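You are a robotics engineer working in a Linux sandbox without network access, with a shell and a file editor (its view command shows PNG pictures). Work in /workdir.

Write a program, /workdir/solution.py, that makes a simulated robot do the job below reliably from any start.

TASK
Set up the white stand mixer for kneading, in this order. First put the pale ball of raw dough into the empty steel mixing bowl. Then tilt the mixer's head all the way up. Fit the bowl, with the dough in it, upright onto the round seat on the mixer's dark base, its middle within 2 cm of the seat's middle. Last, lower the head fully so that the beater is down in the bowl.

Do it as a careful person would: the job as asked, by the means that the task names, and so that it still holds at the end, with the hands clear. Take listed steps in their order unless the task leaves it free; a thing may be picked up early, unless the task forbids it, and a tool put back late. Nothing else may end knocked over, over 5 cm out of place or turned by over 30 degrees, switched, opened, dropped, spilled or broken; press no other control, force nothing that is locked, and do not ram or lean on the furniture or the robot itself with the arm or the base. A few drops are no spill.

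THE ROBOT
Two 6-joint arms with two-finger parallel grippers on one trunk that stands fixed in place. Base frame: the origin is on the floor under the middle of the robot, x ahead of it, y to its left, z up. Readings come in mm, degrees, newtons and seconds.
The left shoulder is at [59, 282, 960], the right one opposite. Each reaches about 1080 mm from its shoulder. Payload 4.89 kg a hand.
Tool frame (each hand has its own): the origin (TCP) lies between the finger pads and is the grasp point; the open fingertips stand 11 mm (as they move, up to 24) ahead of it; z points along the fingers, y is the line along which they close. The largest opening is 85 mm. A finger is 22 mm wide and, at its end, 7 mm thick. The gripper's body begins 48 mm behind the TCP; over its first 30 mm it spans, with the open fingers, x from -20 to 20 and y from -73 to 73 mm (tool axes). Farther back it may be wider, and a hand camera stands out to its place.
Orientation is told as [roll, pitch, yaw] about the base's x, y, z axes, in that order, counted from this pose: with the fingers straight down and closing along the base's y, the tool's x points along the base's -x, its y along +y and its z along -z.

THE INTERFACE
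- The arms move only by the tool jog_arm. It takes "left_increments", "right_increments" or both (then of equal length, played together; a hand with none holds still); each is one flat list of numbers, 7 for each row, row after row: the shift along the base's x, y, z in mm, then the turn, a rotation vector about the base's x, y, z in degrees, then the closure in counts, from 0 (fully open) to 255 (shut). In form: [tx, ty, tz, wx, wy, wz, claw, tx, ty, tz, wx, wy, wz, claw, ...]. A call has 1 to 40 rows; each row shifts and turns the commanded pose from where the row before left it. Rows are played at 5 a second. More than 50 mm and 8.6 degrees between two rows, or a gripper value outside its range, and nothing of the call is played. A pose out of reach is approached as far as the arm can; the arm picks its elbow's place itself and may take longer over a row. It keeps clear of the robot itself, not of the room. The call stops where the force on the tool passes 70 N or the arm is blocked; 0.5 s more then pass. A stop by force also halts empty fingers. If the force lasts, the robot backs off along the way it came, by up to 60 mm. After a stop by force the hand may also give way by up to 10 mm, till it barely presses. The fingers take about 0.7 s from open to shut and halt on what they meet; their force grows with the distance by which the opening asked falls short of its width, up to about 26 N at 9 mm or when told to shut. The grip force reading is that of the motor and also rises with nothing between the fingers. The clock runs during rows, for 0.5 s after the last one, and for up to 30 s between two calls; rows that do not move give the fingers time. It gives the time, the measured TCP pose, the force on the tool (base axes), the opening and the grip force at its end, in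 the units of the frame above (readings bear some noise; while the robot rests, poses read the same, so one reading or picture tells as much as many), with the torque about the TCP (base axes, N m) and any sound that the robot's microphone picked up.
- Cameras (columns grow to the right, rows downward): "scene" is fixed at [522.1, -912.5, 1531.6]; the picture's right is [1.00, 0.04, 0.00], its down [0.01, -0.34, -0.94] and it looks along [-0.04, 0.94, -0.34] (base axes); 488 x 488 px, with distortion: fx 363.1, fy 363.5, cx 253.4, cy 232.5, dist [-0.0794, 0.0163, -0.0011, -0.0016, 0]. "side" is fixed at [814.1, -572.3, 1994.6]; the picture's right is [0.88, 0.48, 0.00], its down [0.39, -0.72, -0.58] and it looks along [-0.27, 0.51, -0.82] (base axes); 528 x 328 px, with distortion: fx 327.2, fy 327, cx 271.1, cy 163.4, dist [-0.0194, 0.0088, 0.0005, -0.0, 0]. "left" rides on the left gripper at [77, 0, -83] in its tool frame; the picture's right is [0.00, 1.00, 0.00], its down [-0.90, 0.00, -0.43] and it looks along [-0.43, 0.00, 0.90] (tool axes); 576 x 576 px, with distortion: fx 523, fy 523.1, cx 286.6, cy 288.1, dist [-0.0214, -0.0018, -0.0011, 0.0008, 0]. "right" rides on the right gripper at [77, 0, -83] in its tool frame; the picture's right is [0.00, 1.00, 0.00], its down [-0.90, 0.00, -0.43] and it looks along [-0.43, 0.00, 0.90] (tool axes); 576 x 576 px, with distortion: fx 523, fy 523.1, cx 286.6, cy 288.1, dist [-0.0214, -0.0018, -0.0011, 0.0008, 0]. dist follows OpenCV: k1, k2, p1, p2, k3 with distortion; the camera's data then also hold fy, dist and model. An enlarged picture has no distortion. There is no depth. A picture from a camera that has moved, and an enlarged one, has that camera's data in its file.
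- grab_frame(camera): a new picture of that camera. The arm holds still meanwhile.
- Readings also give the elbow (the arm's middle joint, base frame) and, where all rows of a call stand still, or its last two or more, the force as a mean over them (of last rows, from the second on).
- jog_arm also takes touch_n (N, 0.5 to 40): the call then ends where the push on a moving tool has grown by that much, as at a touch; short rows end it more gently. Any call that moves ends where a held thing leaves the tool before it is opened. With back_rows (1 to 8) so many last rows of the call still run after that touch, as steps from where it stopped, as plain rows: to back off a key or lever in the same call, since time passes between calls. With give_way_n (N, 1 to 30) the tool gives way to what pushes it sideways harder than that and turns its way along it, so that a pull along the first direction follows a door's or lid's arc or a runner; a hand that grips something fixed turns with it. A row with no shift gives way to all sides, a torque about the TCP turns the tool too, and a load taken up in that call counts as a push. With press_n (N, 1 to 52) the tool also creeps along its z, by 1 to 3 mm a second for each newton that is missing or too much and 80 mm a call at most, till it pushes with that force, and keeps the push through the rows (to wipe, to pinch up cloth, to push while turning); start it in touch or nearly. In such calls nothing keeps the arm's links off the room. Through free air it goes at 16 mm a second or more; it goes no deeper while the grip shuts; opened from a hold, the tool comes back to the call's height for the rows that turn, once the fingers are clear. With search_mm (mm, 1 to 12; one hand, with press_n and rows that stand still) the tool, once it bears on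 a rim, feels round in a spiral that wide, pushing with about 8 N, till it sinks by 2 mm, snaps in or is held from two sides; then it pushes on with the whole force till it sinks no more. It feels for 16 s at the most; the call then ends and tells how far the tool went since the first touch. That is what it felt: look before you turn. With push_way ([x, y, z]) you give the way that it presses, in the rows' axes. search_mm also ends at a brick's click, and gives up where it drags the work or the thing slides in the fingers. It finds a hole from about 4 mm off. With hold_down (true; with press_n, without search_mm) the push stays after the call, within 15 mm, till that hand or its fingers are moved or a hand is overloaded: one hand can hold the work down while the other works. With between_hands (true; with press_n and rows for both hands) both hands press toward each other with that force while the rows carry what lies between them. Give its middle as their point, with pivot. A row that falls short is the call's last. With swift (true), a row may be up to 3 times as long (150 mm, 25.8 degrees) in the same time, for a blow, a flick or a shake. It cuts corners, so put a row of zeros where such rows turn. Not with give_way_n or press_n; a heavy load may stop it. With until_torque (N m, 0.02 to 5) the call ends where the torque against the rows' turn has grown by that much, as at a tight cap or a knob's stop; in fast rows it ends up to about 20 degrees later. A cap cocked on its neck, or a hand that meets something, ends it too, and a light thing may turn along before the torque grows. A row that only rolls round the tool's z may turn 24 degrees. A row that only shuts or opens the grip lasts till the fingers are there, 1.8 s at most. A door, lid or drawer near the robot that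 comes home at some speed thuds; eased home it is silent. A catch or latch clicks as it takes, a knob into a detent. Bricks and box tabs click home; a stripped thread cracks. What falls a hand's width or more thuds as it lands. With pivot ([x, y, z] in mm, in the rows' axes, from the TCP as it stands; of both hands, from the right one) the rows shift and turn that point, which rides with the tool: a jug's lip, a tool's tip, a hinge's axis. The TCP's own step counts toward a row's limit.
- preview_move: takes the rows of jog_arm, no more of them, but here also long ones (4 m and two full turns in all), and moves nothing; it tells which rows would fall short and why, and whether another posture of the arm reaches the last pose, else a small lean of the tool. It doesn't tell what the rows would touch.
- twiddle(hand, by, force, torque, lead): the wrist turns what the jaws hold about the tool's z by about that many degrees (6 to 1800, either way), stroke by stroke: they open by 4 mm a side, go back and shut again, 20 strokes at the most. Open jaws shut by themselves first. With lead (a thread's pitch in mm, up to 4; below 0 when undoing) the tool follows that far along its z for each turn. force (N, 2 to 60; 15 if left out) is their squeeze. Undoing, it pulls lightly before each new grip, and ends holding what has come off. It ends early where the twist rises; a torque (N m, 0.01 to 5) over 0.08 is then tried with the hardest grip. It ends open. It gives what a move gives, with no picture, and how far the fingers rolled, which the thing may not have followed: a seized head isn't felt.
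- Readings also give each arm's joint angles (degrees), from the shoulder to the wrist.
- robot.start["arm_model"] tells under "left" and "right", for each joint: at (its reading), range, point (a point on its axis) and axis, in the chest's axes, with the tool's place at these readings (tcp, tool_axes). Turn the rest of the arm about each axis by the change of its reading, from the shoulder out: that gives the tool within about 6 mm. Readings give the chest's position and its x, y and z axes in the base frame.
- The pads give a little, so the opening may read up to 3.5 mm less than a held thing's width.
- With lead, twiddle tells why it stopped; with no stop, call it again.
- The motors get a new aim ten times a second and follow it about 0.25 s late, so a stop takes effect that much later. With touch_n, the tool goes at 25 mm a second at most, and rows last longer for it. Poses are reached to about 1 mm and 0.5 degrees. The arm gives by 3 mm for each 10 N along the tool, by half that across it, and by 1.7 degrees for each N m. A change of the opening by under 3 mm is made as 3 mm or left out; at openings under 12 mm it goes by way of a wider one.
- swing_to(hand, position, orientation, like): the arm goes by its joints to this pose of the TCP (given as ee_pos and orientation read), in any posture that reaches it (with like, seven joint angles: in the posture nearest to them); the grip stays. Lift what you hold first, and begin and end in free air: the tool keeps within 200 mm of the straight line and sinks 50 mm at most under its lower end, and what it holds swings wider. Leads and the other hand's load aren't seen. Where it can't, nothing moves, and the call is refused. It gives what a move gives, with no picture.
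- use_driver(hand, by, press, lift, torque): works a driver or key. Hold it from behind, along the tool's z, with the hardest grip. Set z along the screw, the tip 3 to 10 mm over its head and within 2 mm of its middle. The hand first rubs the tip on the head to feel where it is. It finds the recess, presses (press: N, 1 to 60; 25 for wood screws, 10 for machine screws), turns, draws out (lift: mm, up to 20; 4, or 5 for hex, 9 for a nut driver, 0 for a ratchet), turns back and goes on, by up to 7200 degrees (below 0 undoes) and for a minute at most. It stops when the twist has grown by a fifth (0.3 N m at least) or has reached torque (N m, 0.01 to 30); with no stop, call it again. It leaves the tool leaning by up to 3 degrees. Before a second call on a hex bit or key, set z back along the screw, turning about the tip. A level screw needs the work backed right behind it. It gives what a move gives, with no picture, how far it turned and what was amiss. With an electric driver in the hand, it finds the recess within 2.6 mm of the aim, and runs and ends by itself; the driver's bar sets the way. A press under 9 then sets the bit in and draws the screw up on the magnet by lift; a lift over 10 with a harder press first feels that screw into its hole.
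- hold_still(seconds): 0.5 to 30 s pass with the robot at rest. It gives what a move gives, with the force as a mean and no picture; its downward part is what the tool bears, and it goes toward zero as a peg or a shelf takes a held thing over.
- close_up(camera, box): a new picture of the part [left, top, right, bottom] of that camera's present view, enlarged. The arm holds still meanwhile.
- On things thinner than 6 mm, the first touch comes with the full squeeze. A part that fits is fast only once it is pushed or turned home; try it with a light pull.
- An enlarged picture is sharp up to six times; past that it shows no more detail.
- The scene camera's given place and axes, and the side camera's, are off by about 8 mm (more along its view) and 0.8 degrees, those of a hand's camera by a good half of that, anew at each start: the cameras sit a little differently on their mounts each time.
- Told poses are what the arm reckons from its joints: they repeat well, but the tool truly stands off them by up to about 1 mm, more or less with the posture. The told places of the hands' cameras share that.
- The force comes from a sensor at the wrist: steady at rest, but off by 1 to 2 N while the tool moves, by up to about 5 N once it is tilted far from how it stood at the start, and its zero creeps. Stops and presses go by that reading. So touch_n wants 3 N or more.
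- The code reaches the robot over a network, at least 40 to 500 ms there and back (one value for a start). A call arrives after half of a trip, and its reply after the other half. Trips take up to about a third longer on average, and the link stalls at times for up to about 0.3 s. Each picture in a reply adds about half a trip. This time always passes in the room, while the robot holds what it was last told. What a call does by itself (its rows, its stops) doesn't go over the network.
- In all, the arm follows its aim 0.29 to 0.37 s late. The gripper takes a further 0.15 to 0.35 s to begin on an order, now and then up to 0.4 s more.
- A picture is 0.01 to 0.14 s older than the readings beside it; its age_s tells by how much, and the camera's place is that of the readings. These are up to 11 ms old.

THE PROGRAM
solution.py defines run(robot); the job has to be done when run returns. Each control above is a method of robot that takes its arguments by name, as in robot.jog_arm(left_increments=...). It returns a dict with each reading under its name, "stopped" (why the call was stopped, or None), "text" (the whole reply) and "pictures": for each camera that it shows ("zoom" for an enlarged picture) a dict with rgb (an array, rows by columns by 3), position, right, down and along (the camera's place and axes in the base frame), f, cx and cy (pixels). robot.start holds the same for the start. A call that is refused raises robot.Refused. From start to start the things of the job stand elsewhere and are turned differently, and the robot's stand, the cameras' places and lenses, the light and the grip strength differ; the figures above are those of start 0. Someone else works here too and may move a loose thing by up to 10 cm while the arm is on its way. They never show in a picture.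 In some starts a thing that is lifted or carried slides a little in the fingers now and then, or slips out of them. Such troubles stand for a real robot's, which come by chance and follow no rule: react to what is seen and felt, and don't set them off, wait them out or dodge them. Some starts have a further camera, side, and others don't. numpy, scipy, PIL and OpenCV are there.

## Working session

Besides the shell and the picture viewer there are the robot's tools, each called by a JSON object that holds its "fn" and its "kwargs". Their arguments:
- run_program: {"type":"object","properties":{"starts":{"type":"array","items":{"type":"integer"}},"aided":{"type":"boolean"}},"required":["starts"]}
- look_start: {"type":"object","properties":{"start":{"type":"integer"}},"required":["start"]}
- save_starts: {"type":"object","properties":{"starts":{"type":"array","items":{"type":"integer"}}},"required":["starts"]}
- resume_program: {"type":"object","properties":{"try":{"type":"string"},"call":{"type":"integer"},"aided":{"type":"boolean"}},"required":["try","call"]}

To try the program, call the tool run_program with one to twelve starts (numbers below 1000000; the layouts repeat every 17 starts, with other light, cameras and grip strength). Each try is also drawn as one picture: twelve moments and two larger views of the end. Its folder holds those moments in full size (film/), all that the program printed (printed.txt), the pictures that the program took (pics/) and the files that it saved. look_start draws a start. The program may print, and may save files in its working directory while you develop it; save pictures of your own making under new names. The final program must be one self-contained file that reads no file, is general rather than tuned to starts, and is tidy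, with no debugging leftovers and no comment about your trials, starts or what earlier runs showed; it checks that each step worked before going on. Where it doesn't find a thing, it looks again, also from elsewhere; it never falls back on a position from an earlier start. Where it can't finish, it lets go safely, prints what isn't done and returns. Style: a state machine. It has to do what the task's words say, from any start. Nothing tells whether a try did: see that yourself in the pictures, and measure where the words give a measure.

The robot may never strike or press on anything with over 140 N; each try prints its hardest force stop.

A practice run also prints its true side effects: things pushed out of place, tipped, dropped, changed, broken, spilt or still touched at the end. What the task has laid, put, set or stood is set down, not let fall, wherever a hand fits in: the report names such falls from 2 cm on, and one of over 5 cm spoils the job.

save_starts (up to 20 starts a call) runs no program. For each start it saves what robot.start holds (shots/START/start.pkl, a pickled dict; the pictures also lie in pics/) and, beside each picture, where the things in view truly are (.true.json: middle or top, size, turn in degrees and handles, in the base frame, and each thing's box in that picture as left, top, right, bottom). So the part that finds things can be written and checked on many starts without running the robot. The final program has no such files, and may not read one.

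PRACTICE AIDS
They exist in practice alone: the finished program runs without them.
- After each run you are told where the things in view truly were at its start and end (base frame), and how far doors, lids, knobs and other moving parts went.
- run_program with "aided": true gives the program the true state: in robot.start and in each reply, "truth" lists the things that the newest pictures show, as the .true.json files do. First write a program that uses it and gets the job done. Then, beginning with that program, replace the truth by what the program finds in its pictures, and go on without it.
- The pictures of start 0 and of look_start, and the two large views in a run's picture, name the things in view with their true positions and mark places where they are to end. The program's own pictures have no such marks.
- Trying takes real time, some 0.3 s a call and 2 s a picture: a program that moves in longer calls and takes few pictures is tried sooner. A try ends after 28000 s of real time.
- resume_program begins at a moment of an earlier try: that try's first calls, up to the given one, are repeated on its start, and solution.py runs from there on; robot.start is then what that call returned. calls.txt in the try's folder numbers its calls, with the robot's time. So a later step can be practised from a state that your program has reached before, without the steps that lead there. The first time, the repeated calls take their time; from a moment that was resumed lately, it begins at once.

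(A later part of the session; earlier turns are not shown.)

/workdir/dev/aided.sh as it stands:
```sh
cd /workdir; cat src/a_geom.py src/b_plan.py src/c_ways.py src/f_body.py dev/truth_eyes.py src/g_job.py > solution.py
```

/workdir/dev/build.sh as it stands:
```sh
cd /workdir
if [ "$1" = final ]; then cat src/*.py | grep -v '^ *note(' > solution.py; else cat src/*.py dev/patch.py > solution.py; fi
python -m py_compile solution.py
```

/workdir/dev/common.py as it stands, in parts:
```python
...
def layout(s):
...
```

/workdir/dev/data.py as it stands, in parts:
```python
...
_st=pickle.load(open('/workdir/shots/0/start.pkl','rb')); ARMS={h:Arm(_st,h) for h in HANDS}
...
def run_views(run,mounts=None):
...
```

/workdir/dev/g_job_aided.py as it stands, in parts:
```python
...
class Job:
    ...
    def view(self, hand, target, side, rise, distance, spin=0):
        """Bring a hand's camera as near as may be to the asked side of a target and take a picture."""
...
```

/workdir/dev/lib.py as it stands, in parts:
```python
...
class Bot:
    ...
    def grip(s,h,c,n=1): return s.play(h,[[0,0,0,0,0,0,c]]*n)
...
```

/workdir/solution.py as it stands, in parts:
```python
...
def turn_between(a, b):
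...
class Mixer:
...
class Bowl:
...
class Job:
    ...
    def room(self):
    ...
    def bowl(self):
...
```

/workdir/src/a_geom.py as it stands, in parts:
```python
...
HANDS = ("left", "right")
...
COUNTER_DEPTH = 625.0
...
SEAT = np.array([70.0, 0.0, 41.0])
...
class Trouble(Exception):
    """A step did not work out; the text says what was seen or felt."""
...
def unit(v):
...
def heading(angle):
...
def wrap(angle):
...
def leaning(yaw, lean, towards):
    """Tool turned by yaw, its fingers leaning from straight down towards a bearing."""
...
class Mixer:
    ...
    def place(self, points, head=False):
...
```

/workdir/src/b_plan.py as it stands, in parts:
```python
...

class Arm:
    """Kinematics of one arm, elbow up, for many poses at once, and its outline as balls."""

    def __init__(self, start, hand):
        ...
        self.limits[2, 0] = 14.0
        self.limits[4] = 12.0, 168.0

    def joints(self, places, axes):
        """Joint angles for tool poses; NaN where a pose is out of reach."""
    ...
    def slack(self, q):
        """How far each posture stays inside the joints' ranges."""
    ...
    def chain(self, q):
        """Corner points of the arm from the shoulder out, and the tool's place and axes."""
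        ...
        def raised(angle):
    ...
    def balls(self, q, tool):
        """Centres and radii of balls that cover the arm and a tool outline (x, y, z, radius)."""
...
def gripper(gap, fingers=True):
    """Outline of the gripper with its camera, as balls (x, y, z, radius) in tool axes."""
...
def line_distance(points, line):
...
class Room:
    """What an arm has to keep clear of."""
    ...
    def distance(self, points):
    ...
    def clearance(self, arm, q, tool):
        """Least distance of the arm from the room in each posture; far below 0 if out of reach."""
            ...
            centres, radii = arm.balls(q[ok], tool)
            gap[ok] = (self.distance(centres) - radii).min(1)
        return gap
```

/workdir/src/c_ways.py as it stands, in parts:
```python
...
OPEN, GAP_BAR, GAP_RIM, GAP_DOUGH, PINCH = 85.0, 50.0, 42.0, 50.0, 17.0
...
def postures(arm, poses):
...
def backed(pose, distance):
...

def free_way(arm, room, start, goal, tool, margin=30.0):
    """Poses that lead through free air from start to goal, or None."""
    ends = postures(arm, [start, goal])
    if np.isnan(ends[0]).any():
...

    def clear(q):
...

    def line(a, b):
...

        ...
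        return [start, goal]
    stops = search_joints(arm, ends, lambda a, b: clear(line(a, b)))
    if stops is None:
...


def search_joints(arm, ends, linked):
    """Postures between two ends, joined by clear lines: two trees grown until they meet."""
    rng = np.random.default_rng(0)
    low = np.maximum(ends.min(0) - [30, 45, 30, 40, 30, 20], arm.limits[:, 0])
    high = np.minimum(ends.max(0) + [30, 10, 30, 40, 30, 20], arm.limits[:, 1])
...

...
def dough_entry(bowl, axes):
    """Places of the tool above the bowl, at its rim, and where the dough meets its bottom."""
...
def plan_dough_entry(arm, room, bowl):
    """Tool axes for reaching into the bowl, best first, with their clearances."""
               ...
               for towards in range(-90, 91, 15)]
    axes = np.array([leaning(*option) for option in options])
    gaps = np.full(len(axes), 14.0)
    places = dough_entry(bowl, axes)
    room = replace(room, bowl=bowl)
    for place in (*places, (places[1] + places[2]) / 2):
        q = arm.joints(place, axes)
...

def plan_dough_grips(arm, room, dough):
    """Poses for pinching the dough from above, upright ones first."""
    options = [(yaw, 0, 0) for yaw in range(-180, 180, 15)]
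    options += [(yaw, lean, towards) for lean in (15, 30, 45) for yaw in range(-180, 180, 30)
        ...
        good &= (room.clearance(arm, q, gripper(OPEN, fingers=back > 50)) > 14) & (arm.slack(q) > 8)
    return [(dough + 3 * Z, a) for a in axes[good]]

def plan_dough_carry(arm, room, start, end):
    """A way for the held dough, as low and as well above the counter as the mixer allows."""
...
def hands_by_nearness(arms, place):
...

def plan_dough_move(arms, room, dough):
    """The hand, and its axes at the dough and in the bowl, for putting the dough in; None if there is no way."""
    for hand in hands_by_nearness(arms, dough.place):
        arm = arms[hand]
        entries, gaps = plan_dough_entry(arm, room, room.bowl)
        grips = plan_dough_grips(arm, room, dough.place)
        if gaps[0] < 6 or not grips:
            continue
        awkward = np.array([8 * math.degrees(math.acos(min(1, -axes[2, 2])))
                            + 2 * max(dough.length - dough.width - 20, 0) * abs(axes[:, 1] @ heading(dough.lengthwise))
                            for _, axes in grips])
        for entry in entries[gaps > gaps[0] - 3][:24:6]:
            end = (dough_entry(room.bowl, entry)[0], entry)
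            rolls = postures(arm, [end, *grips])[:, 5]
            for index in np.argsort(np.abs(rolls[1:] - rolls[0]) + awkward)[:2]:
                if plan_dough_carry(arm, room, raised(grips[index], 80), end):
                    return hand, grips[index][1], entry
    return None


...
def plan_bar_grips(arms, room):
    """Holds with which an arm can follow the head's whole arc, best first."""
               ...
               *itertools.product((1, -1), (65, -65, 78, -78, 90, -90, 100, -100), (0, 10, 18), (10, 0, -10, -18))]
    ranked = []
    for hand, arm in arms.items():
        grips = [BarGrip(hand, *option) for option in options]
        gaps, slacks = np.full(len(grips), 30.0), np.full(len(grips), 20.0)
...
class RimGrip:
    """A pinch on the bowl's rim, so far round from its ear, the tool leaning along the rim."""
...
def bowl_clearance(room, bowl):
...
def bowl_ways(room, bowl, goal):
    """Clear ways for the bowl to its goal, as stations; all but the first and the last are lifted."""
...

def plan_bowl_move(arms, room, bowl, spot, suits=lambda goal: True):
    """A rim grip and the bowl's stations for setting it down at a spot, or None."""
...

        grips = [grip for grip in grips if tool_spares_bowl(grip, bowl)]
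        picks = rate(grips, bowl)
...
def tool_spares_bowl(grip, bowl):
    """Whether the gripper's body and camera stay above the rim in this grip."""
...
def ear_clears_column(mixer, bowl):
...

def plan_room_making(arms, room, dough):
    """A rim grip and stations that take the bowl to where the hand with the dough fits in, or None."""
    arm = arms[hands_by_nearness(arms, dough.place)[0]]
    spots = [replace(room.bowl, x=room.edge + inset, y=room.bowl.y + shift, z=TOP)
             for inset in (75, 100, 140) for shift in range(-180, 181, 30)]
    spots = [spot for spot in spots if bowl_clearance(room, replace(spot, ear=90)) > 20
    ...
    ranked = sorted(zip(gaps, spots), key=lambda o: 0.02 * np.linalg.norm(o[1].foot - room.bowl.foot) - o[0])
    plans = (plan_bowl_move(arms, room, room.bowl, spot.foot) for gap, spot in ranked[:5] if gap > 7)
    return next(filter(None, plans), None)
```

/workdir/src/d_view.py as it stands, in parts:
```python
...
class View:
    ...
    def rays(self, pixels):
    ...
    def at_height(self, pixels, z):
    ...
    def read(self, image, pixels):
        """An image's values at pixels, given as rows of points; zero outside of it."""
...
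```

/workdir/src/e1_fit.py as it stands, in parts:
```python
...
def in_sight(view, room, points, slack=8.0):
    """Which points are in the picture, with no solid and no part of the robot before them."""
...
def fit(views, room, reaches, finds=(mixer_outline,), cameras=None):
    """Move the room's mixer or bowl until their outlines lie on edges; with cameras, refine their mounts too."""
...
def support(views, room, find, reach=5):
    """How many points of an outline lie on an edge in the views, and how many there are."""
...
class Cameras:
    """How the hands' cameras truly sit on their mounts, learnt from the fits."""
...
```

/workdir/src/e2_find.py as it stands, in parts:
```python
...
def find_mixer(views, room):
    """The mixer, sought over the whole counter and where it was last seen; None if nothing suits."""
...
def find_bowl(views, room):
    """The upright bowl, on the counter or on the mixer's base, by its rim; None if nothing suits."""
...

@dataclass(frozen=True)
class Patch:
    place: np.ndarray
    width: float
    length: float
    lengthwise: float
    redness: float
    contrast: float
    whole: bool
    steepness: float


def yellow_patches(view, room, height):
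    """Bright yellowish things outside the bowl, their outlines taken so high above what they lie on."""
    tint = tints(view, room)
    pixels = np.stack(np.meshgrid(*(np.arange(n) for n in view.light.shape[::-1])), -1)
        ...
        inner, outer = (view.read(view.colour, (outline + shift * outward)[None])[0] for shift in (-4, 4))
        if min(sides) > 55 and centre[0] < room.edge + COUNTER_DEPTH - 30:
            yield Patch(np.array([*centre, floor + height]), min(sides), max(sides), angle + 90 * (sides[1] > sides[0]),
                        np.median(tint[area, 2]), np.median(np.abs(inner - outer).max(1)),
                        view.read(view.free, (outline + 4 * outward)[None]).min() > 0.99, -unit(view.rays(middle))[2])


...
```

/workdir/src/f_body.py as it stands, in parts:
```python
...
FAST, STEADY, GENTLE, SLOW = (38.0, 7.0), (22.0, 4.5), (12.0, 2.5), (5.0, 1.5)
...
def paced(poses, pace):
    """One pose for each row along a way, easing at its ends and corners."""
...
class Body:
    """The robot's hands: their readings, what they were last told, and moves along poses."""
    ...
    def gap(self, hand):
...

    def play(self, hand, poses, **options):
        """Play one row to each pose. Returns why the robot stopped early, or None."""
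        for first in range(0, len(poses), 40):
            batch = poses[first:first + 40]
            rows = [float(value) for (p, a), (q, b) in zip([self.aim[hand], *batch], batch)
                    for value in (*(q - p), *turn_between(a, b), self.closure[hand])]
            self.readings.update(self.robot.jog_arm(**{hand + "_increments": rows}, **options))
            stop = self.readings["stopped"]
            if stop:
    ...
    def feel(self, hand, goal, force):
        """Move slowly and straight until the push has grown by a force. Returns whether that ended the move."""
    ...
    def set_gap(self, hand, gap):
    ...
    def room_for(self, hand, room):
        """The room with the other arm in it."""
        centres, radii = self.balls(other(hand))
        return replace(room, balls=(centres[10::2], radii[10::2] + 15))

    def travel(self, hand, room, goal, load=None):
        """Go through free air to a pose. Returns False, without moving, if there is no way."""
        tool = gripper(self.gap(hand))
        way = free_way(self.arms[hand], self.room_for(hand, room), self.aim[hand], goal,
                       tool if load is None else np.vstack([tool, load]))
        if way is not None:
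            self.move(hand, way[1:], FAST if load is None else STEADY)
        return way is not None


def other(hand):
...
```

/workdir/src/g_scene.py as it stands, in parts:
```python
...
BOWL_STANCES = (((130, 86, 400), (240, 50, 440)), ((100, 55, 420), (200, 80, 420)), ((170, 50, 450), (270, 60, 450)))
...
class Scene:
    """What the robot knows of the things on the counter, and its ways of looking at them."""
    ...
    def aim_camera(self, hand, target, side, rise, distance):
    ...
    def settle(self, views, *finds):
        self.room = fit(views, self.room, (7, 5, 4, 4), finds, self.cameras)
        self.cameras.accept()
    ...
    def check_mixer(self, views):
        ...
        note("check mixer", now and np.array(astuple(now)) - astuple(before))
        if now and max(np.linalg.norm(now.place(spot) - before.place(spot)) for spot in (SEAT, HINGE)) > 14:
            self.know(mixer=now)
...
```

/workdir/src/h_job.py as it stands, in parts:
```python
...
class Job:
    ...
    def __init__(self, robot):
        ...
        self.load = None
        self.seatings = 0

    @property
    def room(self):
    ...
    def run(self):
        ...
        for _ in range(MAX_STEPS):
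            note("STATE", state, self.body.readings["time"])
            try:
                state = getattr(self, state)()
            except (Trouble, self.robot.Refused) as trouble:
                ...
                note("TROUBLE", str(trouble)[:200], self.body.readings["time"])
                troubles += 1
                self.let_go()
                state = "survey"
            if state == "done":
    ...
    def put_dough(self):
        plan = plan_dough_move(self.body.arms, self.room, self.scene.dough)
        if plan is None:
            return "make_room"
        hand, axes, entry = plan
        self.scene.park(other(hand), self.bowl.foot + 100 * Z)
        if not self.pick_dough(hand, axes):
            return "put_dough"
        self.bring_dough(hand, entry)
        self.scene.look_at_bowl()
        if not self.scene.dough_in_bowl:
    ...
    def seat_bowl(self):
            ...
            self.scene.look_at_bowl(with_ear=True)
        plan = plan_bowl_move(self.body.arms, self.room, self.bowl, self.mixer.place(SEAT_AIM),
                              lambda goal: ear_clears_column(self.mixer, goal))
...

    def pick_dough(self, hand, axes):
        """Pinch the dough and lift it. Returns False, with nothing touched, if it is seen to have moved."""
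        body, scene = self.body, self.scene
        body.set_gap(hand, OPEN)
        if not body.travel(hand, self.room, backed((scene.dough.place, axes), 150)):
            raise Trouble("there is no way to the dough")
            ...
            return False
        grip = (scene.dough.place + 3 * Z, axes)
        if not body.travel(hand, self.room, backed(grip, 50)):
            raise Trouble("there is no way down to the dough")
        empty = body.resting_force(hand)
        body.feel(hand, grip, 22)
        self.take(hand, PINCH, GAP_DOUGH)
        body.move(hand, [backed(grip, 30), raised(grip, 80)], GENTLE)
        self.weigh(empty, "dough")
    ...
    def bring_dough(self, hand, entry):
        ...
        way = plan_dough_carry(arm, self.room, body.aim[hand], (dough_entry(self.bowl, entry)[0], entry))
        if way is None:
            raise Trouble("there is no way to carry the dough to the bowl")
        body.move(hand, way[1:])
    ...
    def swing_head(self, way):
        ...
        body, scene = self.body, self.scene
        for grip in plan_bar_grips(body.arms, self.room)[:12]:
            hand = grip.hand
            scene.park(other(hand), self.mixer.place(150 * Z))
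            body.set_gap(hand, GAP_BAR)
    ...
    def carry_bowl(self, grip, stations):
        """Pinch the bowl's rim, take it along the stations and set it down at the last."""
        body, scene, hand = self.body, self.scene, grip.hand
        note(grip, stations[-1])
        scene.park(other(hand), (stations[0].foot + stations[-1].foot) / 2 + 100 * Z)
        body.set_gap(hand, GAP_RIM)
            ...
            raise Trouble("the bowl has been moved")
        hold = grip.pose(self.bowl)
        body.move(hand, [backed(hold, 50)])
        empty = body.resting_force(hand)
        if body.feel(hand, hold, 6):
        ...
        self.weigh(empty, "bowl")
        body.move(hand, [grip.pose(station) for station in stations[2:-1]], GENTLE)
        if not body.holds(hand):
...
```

```bash
cd /workdir && export OMP_NUM_THREADS=1; sed -n '29,36p' runs/010_start21/calls.txt; cat > /tmp/t.py <<'E'
exec(open('/workdir/dev/data.py').read())
vs=run_views('010_start21')[:14]
for v in vs[10:14]:
    r=v.p['readings']; print(v.name,v.hand,v.by[-1],r['time'],r['left_ee_pos'],r['left_orientation'],r['left_joint angles'],r['right_ee_pos'],r['right_joint angles'])
print(vs[12].p['readings']['text'][:700])
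print(_st['arm_model']['left']['range'])
E
python /tmp/t.py
```

```text
29 77.8 s grab_frame
30 85.3 s jog_arm
31 94.3 s jog_arm
32 96.7 s jog_arm
33 97.0 s grab_frame
34 101.7 s jog_arm
35 104.3 s jog_arm
36 105.8 s jog_arm
010_start21:11 left survey 69.1 [482.4, 270.5, 1488.8] [2.8, -19.4, -38.4] [-4.1, -0.1, 0.0, 39.3, 55.7, 79.2, -40.4] [617.5, 144.2, 1325.8] [29.3, 33.5, 0.0, 29.0, 85.4, 69.3, 121.0]
010_start21:12 right survey 74.0 [482.2, 270.3, 1488.9] [2.8, -19.4, -38.3] [-4.1, -0.1, 0.0, 39.3, 55.6, 79.2, -40.4] [478.8, -304.2, 1451.1] [-1.3, 8.7, 0.0, 29.3, 40.4, 92.1, -0.3]
010_start21:13 right survey 77.5 [482.1, 270.5, 1489.0] [2.8, -19.4, -38.3] [-4.1, -0.1, 0.0, 39.3, 55.6, 79.2, -40.4] [479.6, -269.5, 1489.3] [-4.1, -0.4, 0.0, 39.6, 55.5, 79.0, -40.7]
010_start21:14 left follow_dough 96.7 [544.3, -334.1, 1036.3] [-0.1, 44.9, 180.0] [58.0, 51.2, 0.0, 48.5, 127.4, 126.8, -131.4] [431.6, -498.4, 1417.7] [-51.8, 10.8, 0.0, 36.5, 3.8, 63.1, -95.9]
time: 77.5
left_ee_pos: [482.1, 270.5, 1489.0]
left_orientation: [2.8, -19.4, -38.3]
left_ft_force: [0.4, -1.4, 1.5]
left_ft_torque: [0.22, 0.14, 0.04]
left_finger_gap: 85.1
left_grip_force: 0.1
left_joint angles: [-4.1, -0.1, 0.0, 39.3, 55.6, 79.2, -40.4]
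left_elbow: [60.0, 413.0, 1385.1]
right_ee_pos: [479.6, -269.5, 1489.3]
right_orientation: [-2.7, -19.5, 38.7]
right_ft_force: [1.1, 0.3, -0.5]
right_ft_torque: [-0.06, 0.09, 0.02]
right_finger_gap: 85.1
right_grip_force: 0.0
right_joint angles: [-4.1, -0.4, 0.0, 39.6, 55.5, 79.0, -40.7]
right_elbow: [58.1, -413.0, 1385.1]
right joints allow a turn about the tool's z of: [210.0, -130.0]
chest position: [0.1, -0.1, 960.1]
chest axes: [[1.0,
[[-170.0, 170.0], [-95.0, 112.0], [0.0, 0.0], [2.0, 164.0], [-66.0, 273.0], [-170.0, 170.0], [-175.0, 175.0]]
```

```bash
cd /workdir && export OMP_NUM_THREADS=1; cat > /tmp/t.py <<'E'
exec(open('/workdir/dev/data.py').read())
vs=run_views('010_start21')[:14]; v=vs[13]
class R:
    start=dict(_st,**v.p['readings'])
    def jog_arm(s,**k): return {}
b=Body(R()); sc=Scene(b); sc.room=Room(525,v.m,v.b,((818,488,140,1155),(775,-610,85,1015)))
def move(hand,poses,pace=STEADY):
    rows=paced([b.aim[hand],*poses],pace); q=postures(b.arms[hand],rows); print(hand,len(rows))
    for (p,a),j in list(zip(rows,q))[::3]: print(p,j)
b.move=move
sc.aim_camera('left',v.b.foot+110*Z,*BOWL_STANCES[0][0])
E
python /tmp/t.py
```

```text
left 54
[ 544.3 -334.1 1036.3] [  58.    51.1   48.5  127.4  126.8 -131.4]
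[ 535.5 -323.3 1066.4] [  58.2   48.4   48.7  123.5  127.3 -125.7]
[ 506.3 -284.8 1150.2] [  58.9   40.6   49.1  112.5  128.8 -109.5]
[ 466.4 -227.3 1239.9] [ 59.6  31.6  49.6  99.9 130.4 -90.9]
[ 425.1 -163.4 1313.8] [ 60.3  23.4  50.   88.4 131.9 -74. ]
[ 429.6 -143.1 1326.5] [ 59.   22.1  49.5  85.7 131.5 -69.4]
[ 474.8  -98.4 1335.8] [ 52.8  21.8  46.9  81.9 128.6 -60.9]
[ 531.9  -22.3 1350.4] [ 43.3  21.3  43.   76.1 124.1 -47.8]
[ 572.4   58.  1364.8] [ 34.   20.9  39.1  70.4 119.8 -34.9]
[ 597.1  139.  1379.1] [ 24.8  20.4  35.3  64.7 115.5 -22.3]
[ 607.2  217.7 1393.2] [ 15.7  20.   31.5  59.2 111.2  -9.8]
[ 604.4  291.7 1407.2] [  6.8  19.6  27.8  53.7 107.    2.6]
[ 590.8  359.1 1420.8] [ -2.1  19.2  24.1  48.3 102.9  14.8]
[ 585.8  380.9 1423.1] [ -5.5  19.2  22.9  46.4 100.7  20.3]
[ 602.2  371.9 1404.3] [-6.6 20.  24.5 47.7 95.7 27. ]
[ 637.6  353.4 1367.4] [-8.9 21.9 27.9 50.4 85.  42. ]
[ 672.7  337.9 1336.7] [-11.3  23.8  31.3  53.1  74.1  57. ]
[ 706.4  327.5 1313.2] [-13.6  25.6  34.7  55.7  63.7  71.4]
```

```bash
cd /workdir && cat src/*.py > solution.py && cat >> solution.py <<'E'

def note(*a): pass
def run(robot):
    np.set_printoptions(precision=1,suppress=True,linewidth=170)
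    b=Body(robot) if 'arm_model' in robot.start else None
    if b is None: print(robot.start.keys()); return
    sc=Scene(b); sc.room=Room(525,Mixer(726,-92,165),Bowl(726,277),((818,488,140,1155),(775,-610,85,1015)))
    def move(hand,poses,pace=STEADY):
        rows=paced([b.aim[hand],*poses],pace)[::2]
        flat=[float(v) for (p,a),(q,c) in zip(rows,rows[1:]) for v in (*(q-p),*turn_between(a,c),0)]
        r=robot.preview_move(left_increments=flat); print({k:v for k,v in r.items()})
        r=robot.preview_move(left_increments=[0,0,10,0,0,0,0]); print({k:v for k,v in r.items()})
    b.move=move
    sc.aim_camera('left',sc.room.bowl.foot+110*Z,*BOWL_STANCES[0][0])
E
```

```text
(no output)
```

{"fn": "resume_program", "kwargs": {"try": "010_start21", "call": 32}}

```text
start 21: the program ran to its end; ended at 98 s after 2 calls; force stops 0; side effects: none; picture: runs/011_start21/film.png
truly, at the start (base frame, mm): ball of dough middle [680.0, -350.0, 929.0]; mixer bowl top [670.0, 195.0, 916.0], turned 0.0 degrees; stand mixer head middle [736.0, -95.0, 1196.0], turned to -0.0 degrees (shut 0.0, open 50.0); mixer bowl middle [688.0, 195.0, 985.0], turned 0.0 degrees; stand mixer middle [726.0, -92.0, 1022.0], turned -105.0 degrees; stand mixer speed dial middle [789.0, -185.0, 1198.0], turned to 0.0 degrees (shut 0.0, open 120.0); stand mixer beater middle [659.0, -74.0, 1041.0], turned to 0.0 degrees (shut 0.0, open 180.0); kettle switch middle [721.0, 433.0, 948.0], turned to 0.0 degrees (shut 0.0, open 14.0); kettle lid middle [819.0, 485.0, 1125.0], turned to -0.0 degrees (shut 0.0, open 82.0); kettle middle [818.0, 457.0, 1024.0], turned -90.0 degrees
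truly, at the end (base frame, mm): ball of dough middle [680.0, -350.0, 929.0]; mixer bowl top [726.0, 276.0, 916.0], turned 1.0 degrees; stand mixer head middle [736.0, -95.0, 1196.0], turned to -0.0 degrees (shut 0.0, open 50.0); mixer bowl middle [744.0, 277.0, 985.0], turned 1.0 degrees; stand mixer middle [726.0, -92.0, 1022.0], turned -105.0 degrees; stand mixer beater middle [659.0, -74.0, 1041.0], turned to 0.0 degrees (shut 0.0, open 180.0); stand mixer speed dial middle [789.0, -185.0, 1198.0], turned to 0.0 degrees (shut 0.0, open 120.0); cooling rack middle [818.0, -630.0, 919.0], turned -90.0 degrees
truly, parts that move: stand mixer head turns from 0 (shut) to 50 (open) degrees: -0 at the start, -0 to -0 on the way, -0 at the end; stand mixer speed dial turns from 0 (shut) to 120 (open) degrees: 0 at the start, 0 to 0 on the way, 0 at the end; stand mixer beater turns from 0 (shut) to 180 (open) degrees: 0 at the start, 0 to 0 on the way, 0 at the end; kettle switch turns from 0 (shut) to 14 (open) degrees: 0 at the start, 0 to 0 on the way, 0 at the end; kettle lid turns from 0 (shut) to 82 (open) degrees: -0 at the start, -0 to -0 on the way, -0 at the end; top oven counter drawer slides from 0 (shut) to 475 (open) mm: 0 at the start, 0 to 0 on the way, 0 at the end
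{'stopped': None, 'text': 'left hand would fall short: row 3, 4, 5, 6, 7, 8, 9, 10 (row 3: the arm would meet the other arm; short by 46.0 mm and 6.0 degrees; another posture of the arm reaches the last pose)', 'left hand would fall short': 'row 3, 4, 5, 6, 7, 8, 9, 10 (row 3: the arm would meet the other arm; short by 46.0 mm and 6.0 degrees; another posture of the arm reaches the last pose)', 'pictures': {}}
{'stopped': None, 'text': 'every row is in reach', 'every row is in reach': '', 'pictures': {}}
```

```bash
cd /workdir && export OMP_NUM_THREADS=1; cat > /tmp/t.py <<'E'
exec(open('/workdir/dev/data.py').read())
vs=run_views('010_start21')[:14]; v=vs[13]
class R:
    start=dict(_st,**v.p['readings'])
    def jog_arm(s,**k): return {}
b=Body(R()); sc=Scene(b); sc.room=Room(525,Mixer(726,-92,165),Bowl(726,277),((818,488,140,1155),(775,-610,85,1015)))
def move(hand,poses,pace=STEADY):
    rows=paced([b.aim[hand],*poses],pace)[::2]; q=postures(b.arms[hand],rows); print(hand,len(rows))
    c,r=b.arms[hand].balls(q,gripper(85)); oc,orr=b.balls('right')
    for k in range(13):
        d=np.linalg.norm(c[k][:,None]-oc[None],axis=-1)-r[:,None]-orr[None]; i,j=np.unravel_index(d.argmin(),d.shape)
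        print(k,rows[k][0],q[k],'%.0f'%d.min(),i,j,c[k][i],oc[j])
b.move=move
sc.aim_camera('left',sc.room.bowl.foot+110*Z,*BOWL_STANCES[0][0])
print(b.arms['right'].chain(np.delete(b.readings['right_joint angles'],2)[None])[0], b.readings['right_elbow'])
E
python /tmp/t.py
```

```text
left 27
0 [ 544.3 -334.1 1036.3] [  58.    51.1   48.5  127.4  126.8 -131.4] 59 30 5 [ 359.3 -334.6 1221.9] [ 203.7 -379.5 1258.3]
1 [ 539.7 -328.6 1052.2] [  58.1   49.7   48.6  125.3  127.1 -128.4] 53 30 5 [ 355.3 -331.3 1238.3] [ 203.7 -379.5 1258.3]
2 [ 528.8 -314.8 1087.4] [  58.4   46.5   48.8  120.8  127.7 -121.7] 47 30 5 [ 345.4 -322.6 1274.4] [ 203.7 -379.5 1258.3]
3 [ 506.2 -284.7 1150.2] [  58.9   40.6   49.1  112.5  128.8 -109.5] 38 30 6 [ 324.8 -301.6 1338.5] [ 210.8 -388.4 1318. ]
4 [ 480.2 -247.8 1211.1] [ 59.4  34.6  49.4 104.  129.9 -97. ] 39 30 8 [ 300.5 -274.  1400. ] [ 217.8 -397.3 1377.6]
5 [ 452.  -205.5 1267.3] [ 59.8  28.6  49.7  95.7 130.9 -84.8] 71 29 8 [ 287.5 -238.1 1441.8] [ 217.8 -397.3 1377.6]
6 [ 425.1 -163.4 1313.6] [ 60.3  23.4  50.   88.3 131.9 -73.9] 113 29 8 [ 261.7 -203.3 1487.7] [ 217.8 -397.3 1377.6]
7 [ 422.8 -149.1 1324.9] [ 59.8  22.1  49.8  86.2 131.9 -70.6] 129 29 8 [ 260.9 -191.9 1499.6] [ 217.8 -397.3 1377.6]
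8 [ 439.8 -134.  1328.2] [ 57.6  22.   48.9  84.9 130.9 -67.6] 145 29 8 [ 282.5 -181.5 1505.9] [ 217.8 -397.3 1377.6]
9 [ 475.   -98.4 1335.5] [ 52.8  21.8  46.9  81.9 128.6 -60.9] 188 29 8 [ 328.7 -155.3 1519.8] [ 217.8 -397.3 1377.6]
10 [ 514.9  -48.2 1345.2] [ 46.4  21.5  44.3  78.  125.6 -52.1] 251 29 8 [ 384.1 -115.1 1537.6] [ 217.8 -397.3 1377.6]
11 [ 547.4    4.3 1354.9] [ 40.2  21.2  41.7  74.2 122.7 -43.5] 316 29 8 [ 432.7  -69.8 1554.7] [ 217.8 -397.3 1377.6]
12 [ 572.6   58.1 1364.5] [ 34.   20.9  39.1  70.3 119.8 -34.9] 380 28 8 [ 441.5    1.5 1564. ] [ 217.8 -397.3 1377.6]
[[[ 168.6 -334.8  960.1]
  [ 217.8 -397.3 1377.6]
  [ 114.8 -478.4 1377.6]
  [ 293.  -704.8 1643.4]
  [ 277.2 -717.1 1643.4]
  [ 392.8 -626.2 1643.4]
  [ 383.8 -614.8 1657.2]
  [ 437.6 -683.2 1574.6]
  [ 438.1 -698.5 1587.5]
  [ 434.4 -580.3 1487.2]]] [114.9, -478.1, 1377.9]
```

```bash
cd /workdir && export OMP_NUM_THREADS=1; python - <<'E'
def sub(p,*pairs):
    s=open(p).read()
    for a,b in pairs:
        assert s.count(a)==1,(p,a,s.count(a)); s=s.replace(a,b)
    open(p,'w').write(s)
sub('src/b_plan.py',
('''        self.limits[4] = 12.0, 168.0
''','''        self.limits[4] = 12.0, 168.0
        self.neighbour = PARKED_UPPER_ARM * self.mirror
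'''),
('''class Arm:
''','''# The right upper arm's middle line while that hand is parked, and how far the robot keeps the left arm from it.
PARKED_UPPER_ARM, ARMS_APART = np.array([[165.0, -335.0, 960.0], [215.0, -395.0, 1380.0]]), 110.0


class Arm:
'''),
('''            gap[ok] = (self.distance(centres) - radii).min(1)
''','''            distance = np.minimum(self.distance(centres), line_distance(centres, arm.neighbour) - ARMS_APART)
            gap[ok] = (distance - radii).min(1)
'''))
sub('src/f_body.py',
('''    def play(self, hand, poses, **options):
        """Play one row to each pose. Returns why the robot stopped early, or None."""
        for first in range(0, len(poses), 40):
            batch = poses[first:first + 40]
            rows = [float(value) for (p, a), (q, b) in zip([self.aim[hand], *batch], batch)
                    for value in (*(q - p), *turn_between(a, b), self.closure[hand])]
            self.readings.update(self.robot.jog_arm(**{hand + "_increments": rows}, **options))
''','''    def rows(self, hand, poses):
        return {hand + "_increments": [float(value) for (p, a), (q, b) in zip([self.aim[hand], *poses], poses)
                                       for value in (*(q - p), *turn_between(a, b), self.closure[hand])]}

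    def can_follow(self, hand, poses):
        """Ask the robot whether a hand would get along poses."""
        poses = paced([self.aim[hand], *poses], FAST)
        picks = np.unique(np.linspace(1, len(poses) - 1, 40).round().astype(int))
        reply = self.robot.preview_move(**self.rows(hand, [poses[index] for index in picks]))
        note("PREVIEW", reply["text"]) if "fall short" in reply["text"] else None
        return "fall short" not in reply["text"]

    def play(self, hand, poses, **options):
        """Play one row to each pose. Returns why the robot stopped early, or None."""
        for first in range(0, len(poses), 40):
            batch = poses[first:first + 40]
            self.readings.update(self.robot.jog_arm(**self.rows(hand, batch), **options))
'''),
('balls=(centres[10::2], radii[10::2] + 15))','balls=(centres[1::2], radii[1::2] + 30))'),
('''        way = free_way(self.arms[hand], self.room_for(hand, room), self.aim[hand], goal,
                       tool if load is None else np.vstack([tool, load]))
        if way is not None:
            self.move(hand, way[1:], FAST if load is None else STEADY)
        return way is not None
''','''        for seed in range(3):
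            way = free_way(self.arms[hand], self.room_for(hand, room), self.aim[hand], goal,
                           tool if load is None else np.vstack([tool, load]), seed)
            if way is None:
                break
            if self.can_follow(hand, way[1:]):
                self.move(hand, way[1:], FAST if load is None else STEADY)
                return True
        return False
'''))
sub('src/c_ways.py',
('''def free_way(arm, room, start, goal, tool, margin=30.0):
    """Poses that lead through free air from start to goal, or None."""
''','''def free_way(arm, room, start, goal, tool, attempt):
    """Poses that lead through free air from start to goal, or None. Later attempts keep a wider berth."""
    margin = 30.0 + 25 * attempt
'''),
('''    stops = search_joints(arm, ends, lambda a, b: clear(line(a, b)))''','''    stops = search_joints(arm, ends, lambda a, b: clear(line(a, b)), np.random.default_rng(attempt))'''),
('def search_joints(arm, ends, linked):','def search_joints(arm, ends, linked, rng):'),
('''    rng = np.random.default_rng(0)
''',''),
('''def plan_dough_move(arms, room, dough):
    """The hand, and its axes at the dough and in the bowl, for putting the dough in; None if there is no way."""
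    for hand in hands_by_nearness(arms, dough.place):
        arm = arms[hand]
        entries, gaps = plan_dough_entry(arm, room, room.bowl)
        grips = plan_dough_grips(arm, room, dough.place)
        if gaps[0] < 6 or not grips:
            continue
        awkward = np.array([8 * math.degrees(math.acos(min(1, -axes[2, 2])))
                            + 2 * max(dough.length - dough.width - 20, 0) * abs(axes[:, 1] @ heading(dough.lengthwise))
                            for _, axes in grips])
        for entry in entries[gaps > gaps[0] - 3][:24:6]:
            end = (dough_entry(room.bowl, entry)[0], entry)
            rolls = postures(arm, [end, *grips])[:, 5]
            for index in np.argsort(np.abs(rolls[1:] - rolls[0]) + awkward)[:2]:
                if plan_dough_carry(arm, room, raised(grips[index], 80), end):
                    return hand, grips[index][1], entry
    return None
''','''def plan_dough_move(arms, room, dough, shunned):
    """A grip on the dough, and the tool's axes for putting it into the bowl; None if there is no way."""
    for hand in hands_by_nearness(arms, dough.place):
        arm = arms[hand]
        entries, gaps = plan_dough_entry(arm, room, room.bowl)
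        grips = [grip for grip in plan_dough_grips(hand, arm, room, dough.place) if grip not in shunned]
        if gaps[0] < 6 or not grips:
            continue
        holds = [grip.pose(dough.place) for grip in grips]
        stretched = max(dough.length - dough.width - 20, 0) * heading(dough.lengthwise)
        awkward = np.array([8 * grip.lean + 2 * abs(axes[:, 1] @ stretched) for grip, (_, axes) in zip(grips, holds)])
        for entry in entries[gaps > gaps[0] - 3][:24:6]:
            end = (dough_entry(room.bowl, entry)[0], entry)
            rolls = postures(arm, [end, *holds])[:, 5]
            for index in np.argsort(np.abs(rolls[1:] - rolls[0]) + awkward)[:2]:
                if plan_dough_carry(arm, room, raised(holds[index], 80), end):
                    return grips[index], entry
    return None
'''),
('''def plan_dough_grips(arm, room, dough):
    """Poses for pinching the dough from above, upright ones first."""
''','''@dataclass(frozen=True)
class DoughGrip:
    """A pinch on the dough from above."""
    hand: str
    yaw: float
    lean: float
    towards: float

    def pose(self, place):
        return place + 3 * Z, leaning(self.yaw, self.lean, self.towards)


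def plan_dough_grips(hand, arm, room, place):
    """The grips with which a hand gets at the dough."""
'''),
('''    axes = np.array([leaning(*option) for option in options])
    good = np.ones(len(axes), bool)
    for back in (5, 60, 130):
        q = arm.joints(dough + 3 * Z - back * axes[:, :, 2], axes)
''','''    grips = [DoughGrip(hand, *option) for option in options]
    holds = [grip.pose(place) for grip in grips]
    good = np.ones(len(grips), bool)
    for back in (5, 60, 150):
        q = postures(arm, [backed(hold, back) for hold in holds])
'''),
('''    return [(dough + 3 * Z, a) for a in axes[good]]''','''    return list(itertools.compress(grips, good))'''),
('def plan_bowl_move(arms, room, bowl, spot, suits=lambda goal: True):','def plan_bowl_move(arms, room, spot, shunned, suits=lambda goal: True):'),
('''    ranked = []
    for hand, arm in arms.items():
        grips = [RimGrip''','''    bowl, ranked = room.bowl, []
    for hand, arm in arms.items():
        grips = [RimGrip'''),
('if tool_spares_bowl(grip, bowl)]','if tool_spares_bowl(grip, bowl) and grip not in shunned]'),
('''< 125



def plan_room_making(arms, room, dough):''','''< 125


def plan_room_making(arms, room, dough, shunned):'''),
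('plan_bowl_move(arms, room, room.bowl, spot.foot)','plan_bowl_move(arms, room, spot.foot, shunned)'))
sub('src/h_job.py',
('''        self.seatings = 0
''','''        self.seatings = 0
        self.grip, self.shunned = None, set()
'''),
('''                troubles += 1
''','''                troubles += 1
                self.shunned.add(self.grip)
'''),
('''            note("STATE", state, self.body.readings["time"])
''','''            note("STATE", state, self.body.readings["time"])
            self.grip = None
'''),
('''        plan = plan_dough_move(self.body.arms, self.room, self.scene.dough)
        if plan is None:
            return "make_room"
        hand, axes, entry = plan
        self.scene.park(other(hand), self.bowl.foot + 100 * Z)
        if not self.pick_dough(hand, axes):
            return "put_dough"
        self.bring_dough(hand, entry)
''','''        plan = plan_dough_move(self.body.arms, self.room, self.scene.dough, self.shunned)
        if plan is None:
            return "make_room"
        self.grip, entry = plan
        note(self.grip)
        self.scene.park(other(self.grip.hand), self.bowl.foot + 100 * Z)
        if not self.pick_dough(self.grip):
            return "put_dough"
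        self.bring_dough(self.grip.hand, entry)
'''),
('self.room, self.scene.dough)\n        if plan is None:\n            raise','self.room, self.scene.dough, self.shunned)\n        if plan is None:\n            raise'),
('''self.room, self.bowl, self.mixer.place(SEAT_AIM),''','''self.room, self.mixer.place(SEAT_AIM), self.shunned,'''),
('def pick_dough(self, hand, axes):','def pick_dough(self, grip):'),
('''        body, scene = self.body, self.scene
        body.set_gap(hand, OPEN)
        if not body.travel(hand, self.room, backed((scene.dough.place, axes), 150)):''','''        body, scene, hand = self.body, self.scene, grip.hand
        body.set_gap(hand, OPEN)
        if not body.travel(hand, self.room, backed(grip.pose(scene.dough.place), 150)):'''),
('''        grip = (scene.dough.place + 3 * Z, axes)
        if not body.travel(hand, self.room, backed(grip, 50)):''','''        hold = grip.pose(scene.dough.place)
        if not body.travel(hand, self.room, backed(hold, 50)):'''),
('body.feel(hand, grip, 22)','body.feel(hand, hold, 22)'),
('[backed(grip, 30), raised(grip, 80)]','[backed(hold, 30), raised(hold, 80)]'),
('''        if way is None:
            raise Trouble("there is no way to carry''','''        if way is None or not body.can_follow(hand, way[1:]):
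            raise Trouble("there is no way to carry'''),
('''        for grip in plan_bar_grips(body.arms, self.room)[:12]:
            hand = grip.hand
''','''        for grip in [grip for grip in plan_bar_grips(body.arms, self.room) if grip not in self.shunned][:12]:
            self.grip, hand = grip, grip.hand
'''),
('''        note(grip, stations[-1])
''','''        self.grip = grip
        note(grip, stations[-1])
'''),
('''        hold = grip.pose(self.bowl)
        body.move(hand, [backed(hold, 50)])
''','''        hold, way = grip.pose(self.bowl), [grip.pose(station) for station in stations[2:-1]]
        if not body.can_follow(hand, [hold, *way]):
            raise Trouble("the arm could not carry the bowl in this grip")
        body.move(hand, [backed(hold, 50)])
'''),
('body.move(hand, [grip.pose(station) for station in stations[2:-1]], GENTLE)','body.move(hand, way, GENTLE)'))
sub('src/e2_find.py',
('''        if min(sides) > 55 and centre[0] < room.edge + COUNTER_DEPTH - 30:
            yield Patch(np.array([*centre, floor + height]), min(sides), max(sides), angle + 90 * (sides[1] > sides[0]),
                        np.median(tint[area, 2]), np.median(np.abs(inner - outer).max(1)),
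                        view.read(view.free, (outline + 4 * outward)[None]).min() > 0.99, -unit(view.rays(middle))[2])
''','''        whole = in_sight(view, room, view.at_height(outline + 5 * outward, floor + 2 * height), 20).all()
        if min(sides) > 55 and centre[0] < room.edge + COUNTER_DEPTH - 30:
            yield Patch(np.array([*centre, floor + height]), min(sides), max(sides), angle + 90 * (sides[1] > sides[0]),
                        np.median(tint[area, 2]), np.median(np.abs(inner - outer).max(1)), whole,
                        -unit(view.rays(middle))[2])
'''))
E
cat > /tmp/t.py <<'E'
exec(open('/workdir/dev/data.py').read())
for r in sys.argv[1:]:
    cams=Cameras(); vs=run_views(r,dict(zip(HANDS,cams.mounts)))[:4]; v=vs[-1]
    room=Room(v.d[0]-155); room=replace(room,mixer=find_mixer(vs,room)); room0=replace(room,bowl=find_bowl(vs,room)); out=[]
    for re in ((7,5,4,4),(12,9,7,5,4,4),(16,14,12,10,8,6,5,4)):
        cams.mounts[:]=0; cams.known[:]=0
        room=fit(vs,room0,re,(mixer_outline,rim_outline),cams); m,b=room.mixer,room.bowl
        out.append('m%5.1f %4.1f b%4.1f s%.2f'%(np.linalg.norm(m.place(SEAT)-v.m.place(SEAT)),wrap(m.facing-v.m.facing),np.linalg.norm(b.foot-v.b.foot),np.divide(*support(vs,room,mixer_outline,4))))
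    print(r.ljust(13),' | '.join(out),flush=True)
E
R=$(ls runs | grep -E '^0(0[789]|10)_'); (python /tmp/t.py $(echo "$R" | head -10) > /tmp/a.txt 2>&1 & python /tmp/t.py $(echo "$R" | tail -n +11) > /tmp/b.txt 2>&1; wait); cat /tmp/a.txt /tmp/b.txt
```

```text
007_start0    m  1.6 -0.1 b 1.4 s0.74 | m  1.5 -0.0 b 0.4 s0.74 | m  1.5 -0.0 b 0.5 s0.74
007_start1    m  1.0 -0.1 b 2.0 s0.80 | m  0.8 -0.2 b 1.9 s0.80 | m  0.9 -0.2 b 2.0 s0.80
007_start10   m  0.8  0.2 b 2.4 s0.80 | m  0.5  0.2 b 3.2 s0.80 | m  0.5  0.2 b 3.1 s0.80
007_start8    m  6.1 -0.6 b 2.9 s0.79 | m  6.1 -0.6 b 3.2 s0.80 | m  6.1 -0.6 b 3.0 s0.80
008_start109  m  1.0  0.3 b 2.6 s0.69 | m  3.0  0.2 b 2.6 s0.78 | m  3.1  0.2 b 2.5 s0.77
008_start128  m  1.7 -0.4 b 1.1 s0.79 | m  2.2 -0.4 b 1.7 s0.78 | m  2.2 -0.4 b 1.6 s0.78
008_start147  m  0.6 -0.1 b 1.0 s0.73 | m  0.8 -0.1 b 0.5 s0.73 | m  0.8 -0.1 b 0.6 s0.73
008_start165  m  1.3  0.1 b 1.3 s0.82 | m  1.4  0.1 b 1.0 s0.82 | m  1.5  0.1 b 0.9 s0.82
008_start183  m  2.7 -0.2 b 2.4 s0.79 | m  3.0 -0.2 b 2.8 s0.79 | m  3.0 -0.2 b 2.9 s0.79
008_start19   m  4.0 -0.1 b 1.6 s0.81 | m  4.1 -0.1 b 2.6 s0.81 | m  3.9 -0.0 b 2.6 s0.81
008_start201  m  0.2  0.0 b 1.5 s0.75 | m  0.2  0.0 b 1.5 s0.75 | m  0.2  0.0 b 1.5 s0.75
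008_start220  m  1.7  0.1 b 3.4 s0.77 | m  1.6  0.2 b 3.2 s0.77 | m  1.6  0.1 b 3.0 s0.77
008_start37   m  4.2 -0.2 b 2.2 s0.82 | m  4.9 -0.2 b 2.7 s0.82 | m  4.9 -0.2 b 2.6 s0.82
008_start55   m  1.7 -0.0 b 2.3 s0.75 | m  1.6 -0.0 b 2.2 s0.75 | m  1.6 -0.0 b 2.0 s0.75
008_start73   m  0.7 -0.1 b 1.0 s0.81 | m  1.0 -0.2 b 1.0 s0.81 | m  1.0 -0.2 b 0.9 s0.81
008_start91   m  1.2 -0.1 b 1.8 s0.84 | m  1.1 -0.1 b 2.1 s0.84 | m  1.0 -0.1 b 2.2 s0.84
009_start18   m 10.7 -0.8 b 3.4 s0.59 | m  5.2 -0.3 b 2.5 s0.82 | m  5.5 -0.4 b 2.8 s0.82
009_start21   m  0.3 -0.0 b 1.1 s0.75 | m  0.4 -0.0 b 0.8 s0.75 | m  0.4 -0.0 b 0.8 s0.75
010_start18   m 11.4 -0.7 b 4.1 s0.58 | m  6.2 -0.3 b 3.1 s0.81 | m  6.2 -0.3 b 3.4 s0.81
010_start21   m  0.3 -0.0 b 0.4 s0.75 | m  0.2 -0.0 b 0.5 s0.75 | m  0.2 -0.0 b 0.5 s0.75
```

```bash
cd /workdir && export OMP_NUM_THREADS=1; sed -i 's/fit(views, self.room, (7, 5, 4, 4), finds, self.cameras)/fit(views, self.room, (12, 9, 7, 5, 4, 4), finds, self.cameras)/; s/for spot in (SEAT, HINGE)) > 14/for spot in (SEAT, HINGE)) > 16/' src/g_scene.py && cat > dev/t12.py <<'E'
"planners on all layouts"
exec(open('/workdir/dev/data.py').read())
import time
for s in map(int,sys.argv[1:]):
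    st,m,b,d,edge=layout(s); t=time.time()
    room=Room(edge,m,b,((d[0]+138,d[1]+838,140,1155),(d[0]+98,d[1]-250,85,1015))); dough=Patch(d,110,125,0,0,0,True,1)
    p=plan_dough_move(ARMS,room,dough,set()); out=[s]
    if p is None:
        g,sts=plan_room_making(ARMS,room,dough,set()) or (None,None)
        if g is None: print(s,'NO ROOM'); continue
        room=replace(room,bowl=sts[-1]); out+=['room',astuple(g)]; p=plan_dough_move(ARMS,room,dough,set())
    out+=['dough',p and astuple(p[0])]
    g=plan_bar_grips(ARMS,room); out+=['bar',len(g),g and astuple(g[0])]
    room=replace(room,mixer=replace(m,tilt=50))
    p=plan_bowl_move(ARMS,room,m.place(SEAT_AIM),set(),lambda goal:ear_clears_column(m,goal)); out+=['bowl',p and astuple(p[0])]
    if p: g=plan_bar_grips(ARMS,replace(room,bowl=p[1][-1])); out+=['bar',len(g)]
    print(*out,'%.0fs'%(time.time()-t),flush=True)
E
(python dev/t12.py 0 1 2 3 4 5 6 7 8 > /tmp/a.txt 2>&1 & python dev/t12.py 9 10 11 12 13 14 15 16 > /tmp/b.txt 2>&1; wait); cat /tmp/a.txt /tmp/b.txt | tr -d "'," ; sh dev/build.sh
```

```text
0 dough (right 90 0 0) bar 352 (right 1 0 10 -15) bowl (left 1 195 30) bar 360 3s
1 dough (right 120 0 0) bar 134 (right 1 -65 0 0) bowl (right 1 195 30) bar 134 3s
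2 dough (right -120 0 0) bar 76 (right 1 78 10 0) bowl (right -1 165 -30) bar 84 2s
3 dough (right -105 0 0) bar 76 (right 1 78 0 0) bowl (right -1 225 15) bar 84 2s
4 room (left 1 90 0) dough (right 60 0 0) bar 334 (left 1 0 10 -15) bowl (left 1 165 30) bar 334 10s
5 dough (right 120 0 0) bar 42 (right 1 78 10 0) bowl (right -1 165 -30) bar 64 3s
6 dough (right 135 0 0) bar 174 (right 1 20 10 -35) bowl (right -1 165 -30) bar 174 2s
7 dough (right 105 0 0) bar 312 (right 1 0 10 -15) bowl (right 1 285 30) bar 324 2s
8 dough (right -135 0 0) bar 24 (left 1 78 10 -18) bowl (left -1 150 -30) bar 34 3s
9 dough (right 60 0 0) bar 200 (right 1 0 25 -15) bowl (left 1 165 30) bar 200 2s
10 dough (right -150 0 0) bar 70 (right 1 0 10 -35) bowl (right 1 285 30) bar 70 3s
11 dough (right -150 0 0) bar 362 (right 1 0 10 -15) bowl (left 1 165 30) bar 368 2s
12 dough (right 135 0 0) bar 14 (right 1 20 10 -45) bowl (right -1 195 -30) bar 14 2s
13 dough (right -150 0 0) bar 148 (right 1 -65 0 0) bowl (right 1 195 30) bar 148 2s
14 room (left 1 90 0) dough (right -150 0 0) bar 358 (right 1 0 10 -15) bowl None 11s
15 dough (right -135 0 0) bar 106 (right 1 0 10 -35) bowl (right -1 195 -30) bar 106 2s
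16 room (left 1 135 0) dough (right 60 0 0) bar 306 (right 1 0 10 -15) bowl (right 1 285 30) bar 312 9s
```

```bash
cd /workdir && export OMP_NUM_THREADS=1; cat > /tmp/t.py <<'E'
exec(open('/workdir/dev/data.py').read())
st,m,b,d,edge=layout(14)
room=Room(edge,m,b,((d[0]+138,d[1]+838,140,1155),(d[0]+98,d[1]-250,85,1015))); dough=Patch(d,110,125,0,0,0,True,1)
g,sts=plan_room_making(ARMS,room,dough,set()); print(m,b,sts[-1],room.posts,edge)
room=replace(room,bowl=sts[-1],mixer=replace(m,tilt=50)); bowl=room.bowl; spot=m.place(SEAT_AIM); print(spot)
for tw in range(-150,151,30):
    goal=Bowl(*spot,bowl.ear+tw); print(tw,ear_clears_column(m,goal),len(list(bowl_ways(room,bowl,goal))),'%.0f'%bowl_clearance(room,goal),end=' | ')
print(); print(plan_bowl_move(ARMS,room,spot,set()))
for hand,arm in ARMS.items():
  for at in (bowl,Bowl(*spot,60),Bowl(*spot,120),Bowl(*spot,-60),Bowl(*spot,-120)):
    grips=[RimGrip(hand,*o) for o in itertools.product((1,-1),range(45,316,15),(0,15,-15,30,-30,45,-45))]
    gaps=np.full(len(grips),25.);sl=gaps*1
    for back,lift in ((0,0),(0,25),(65,0)):
        q=postures(arm,[raised(backed(g.pose(at),back),lift) for g in grips]); gaps=np.minimum(gaps,replace(room,bowl=None).clearance(arm,q,gripper(GAP_RIM))); sl=np.minimum(sl,arm.slack(q))
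    ok=(gaps>8)&(sl>4)&np.array([tool_spares_bowl(g,at) for g in grips]); print(hand,at.ear,ok.sum(),sorted({(g.flip,g.around) for g in itertools.compress(grips,ok)})[::3])
E
python /tmp/t.py | sed 's/np.float64//g' | cut -c1-420
```

```text
Mixer(x=(683.000745018722), y=(-62.44850250824346), facing=-179.80964927337024, tilt=-0.0) Bowl(x=(632.7), y=(223.0), z=910.0, ear=0.0) Bowl(x=(600.0), y=(283.0), z=(910.0), ear=0.0) (((818.0), (488.0), 140, 1155), ((778.0), (-600.0), 85, 1015)) 525.0
[610.  -62.7 951. ]
-150 True 0 14 | -120 True 0 14 | -90 True 0 14 | -60 True 0 14 | -30 False 0 6 | 0 False 0 -18 | 30 False 2 5 | 60 True 0 14 | 90 True 0 14 | 120 True 0 14 | 150 True 0 14 | 
(RimGrip(hand='left', flip=1, around=90, lean=15), [Bowl(x=(600.0), y=(283.0), z=(910.0), ear=0.0), Bowl(x=(600.0), y=(283.0), z=(938.0), ear=0.0), Bowl(x=(600.5683401120442), y=(263.3552473333553), z=(938.0), ear=(1.25)), Bowl(x=(601.1366802240884), y=(243.71049466671056), z=(938.0), ear=(2.5)), Bowl(x=(601.7050203361327), y=(224.06574200006582), z=(938.0), ear=(3.75)), Bowl(x=(602.273360448177), y=(204.420989333421
left 0.0 123 [(-1, 60), (-1, 120), (-1, 165), (-1, 210), (-1, 255), (-1, 300), (1, 75), (1, 120), (1, 165), (1, 210), (1, 270), (1, 315)]
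left 60 8 [(-1, 45), (1, 45), (1, 150)]
left 120 1 [(1, 90)]
left -60 8 [(-1, 165), (1, 165), (1, 270)]
left -120 7 [(-1, 225), (1, 225)]
right 0.0 31 [(-1, 120), (-1, 180), (-1, 225), (1, 135), (1, 180), (1, 225)]
right 60 10 [(-1, 75), (-1, 180), (1, 165)]
right 120 8 [(-1, 105), (1, 90), (1, 180)]
right -60 9 [(-1, 195), (-1, 300), (1, 285)]
right -120 3 [(-1, 255)]
```

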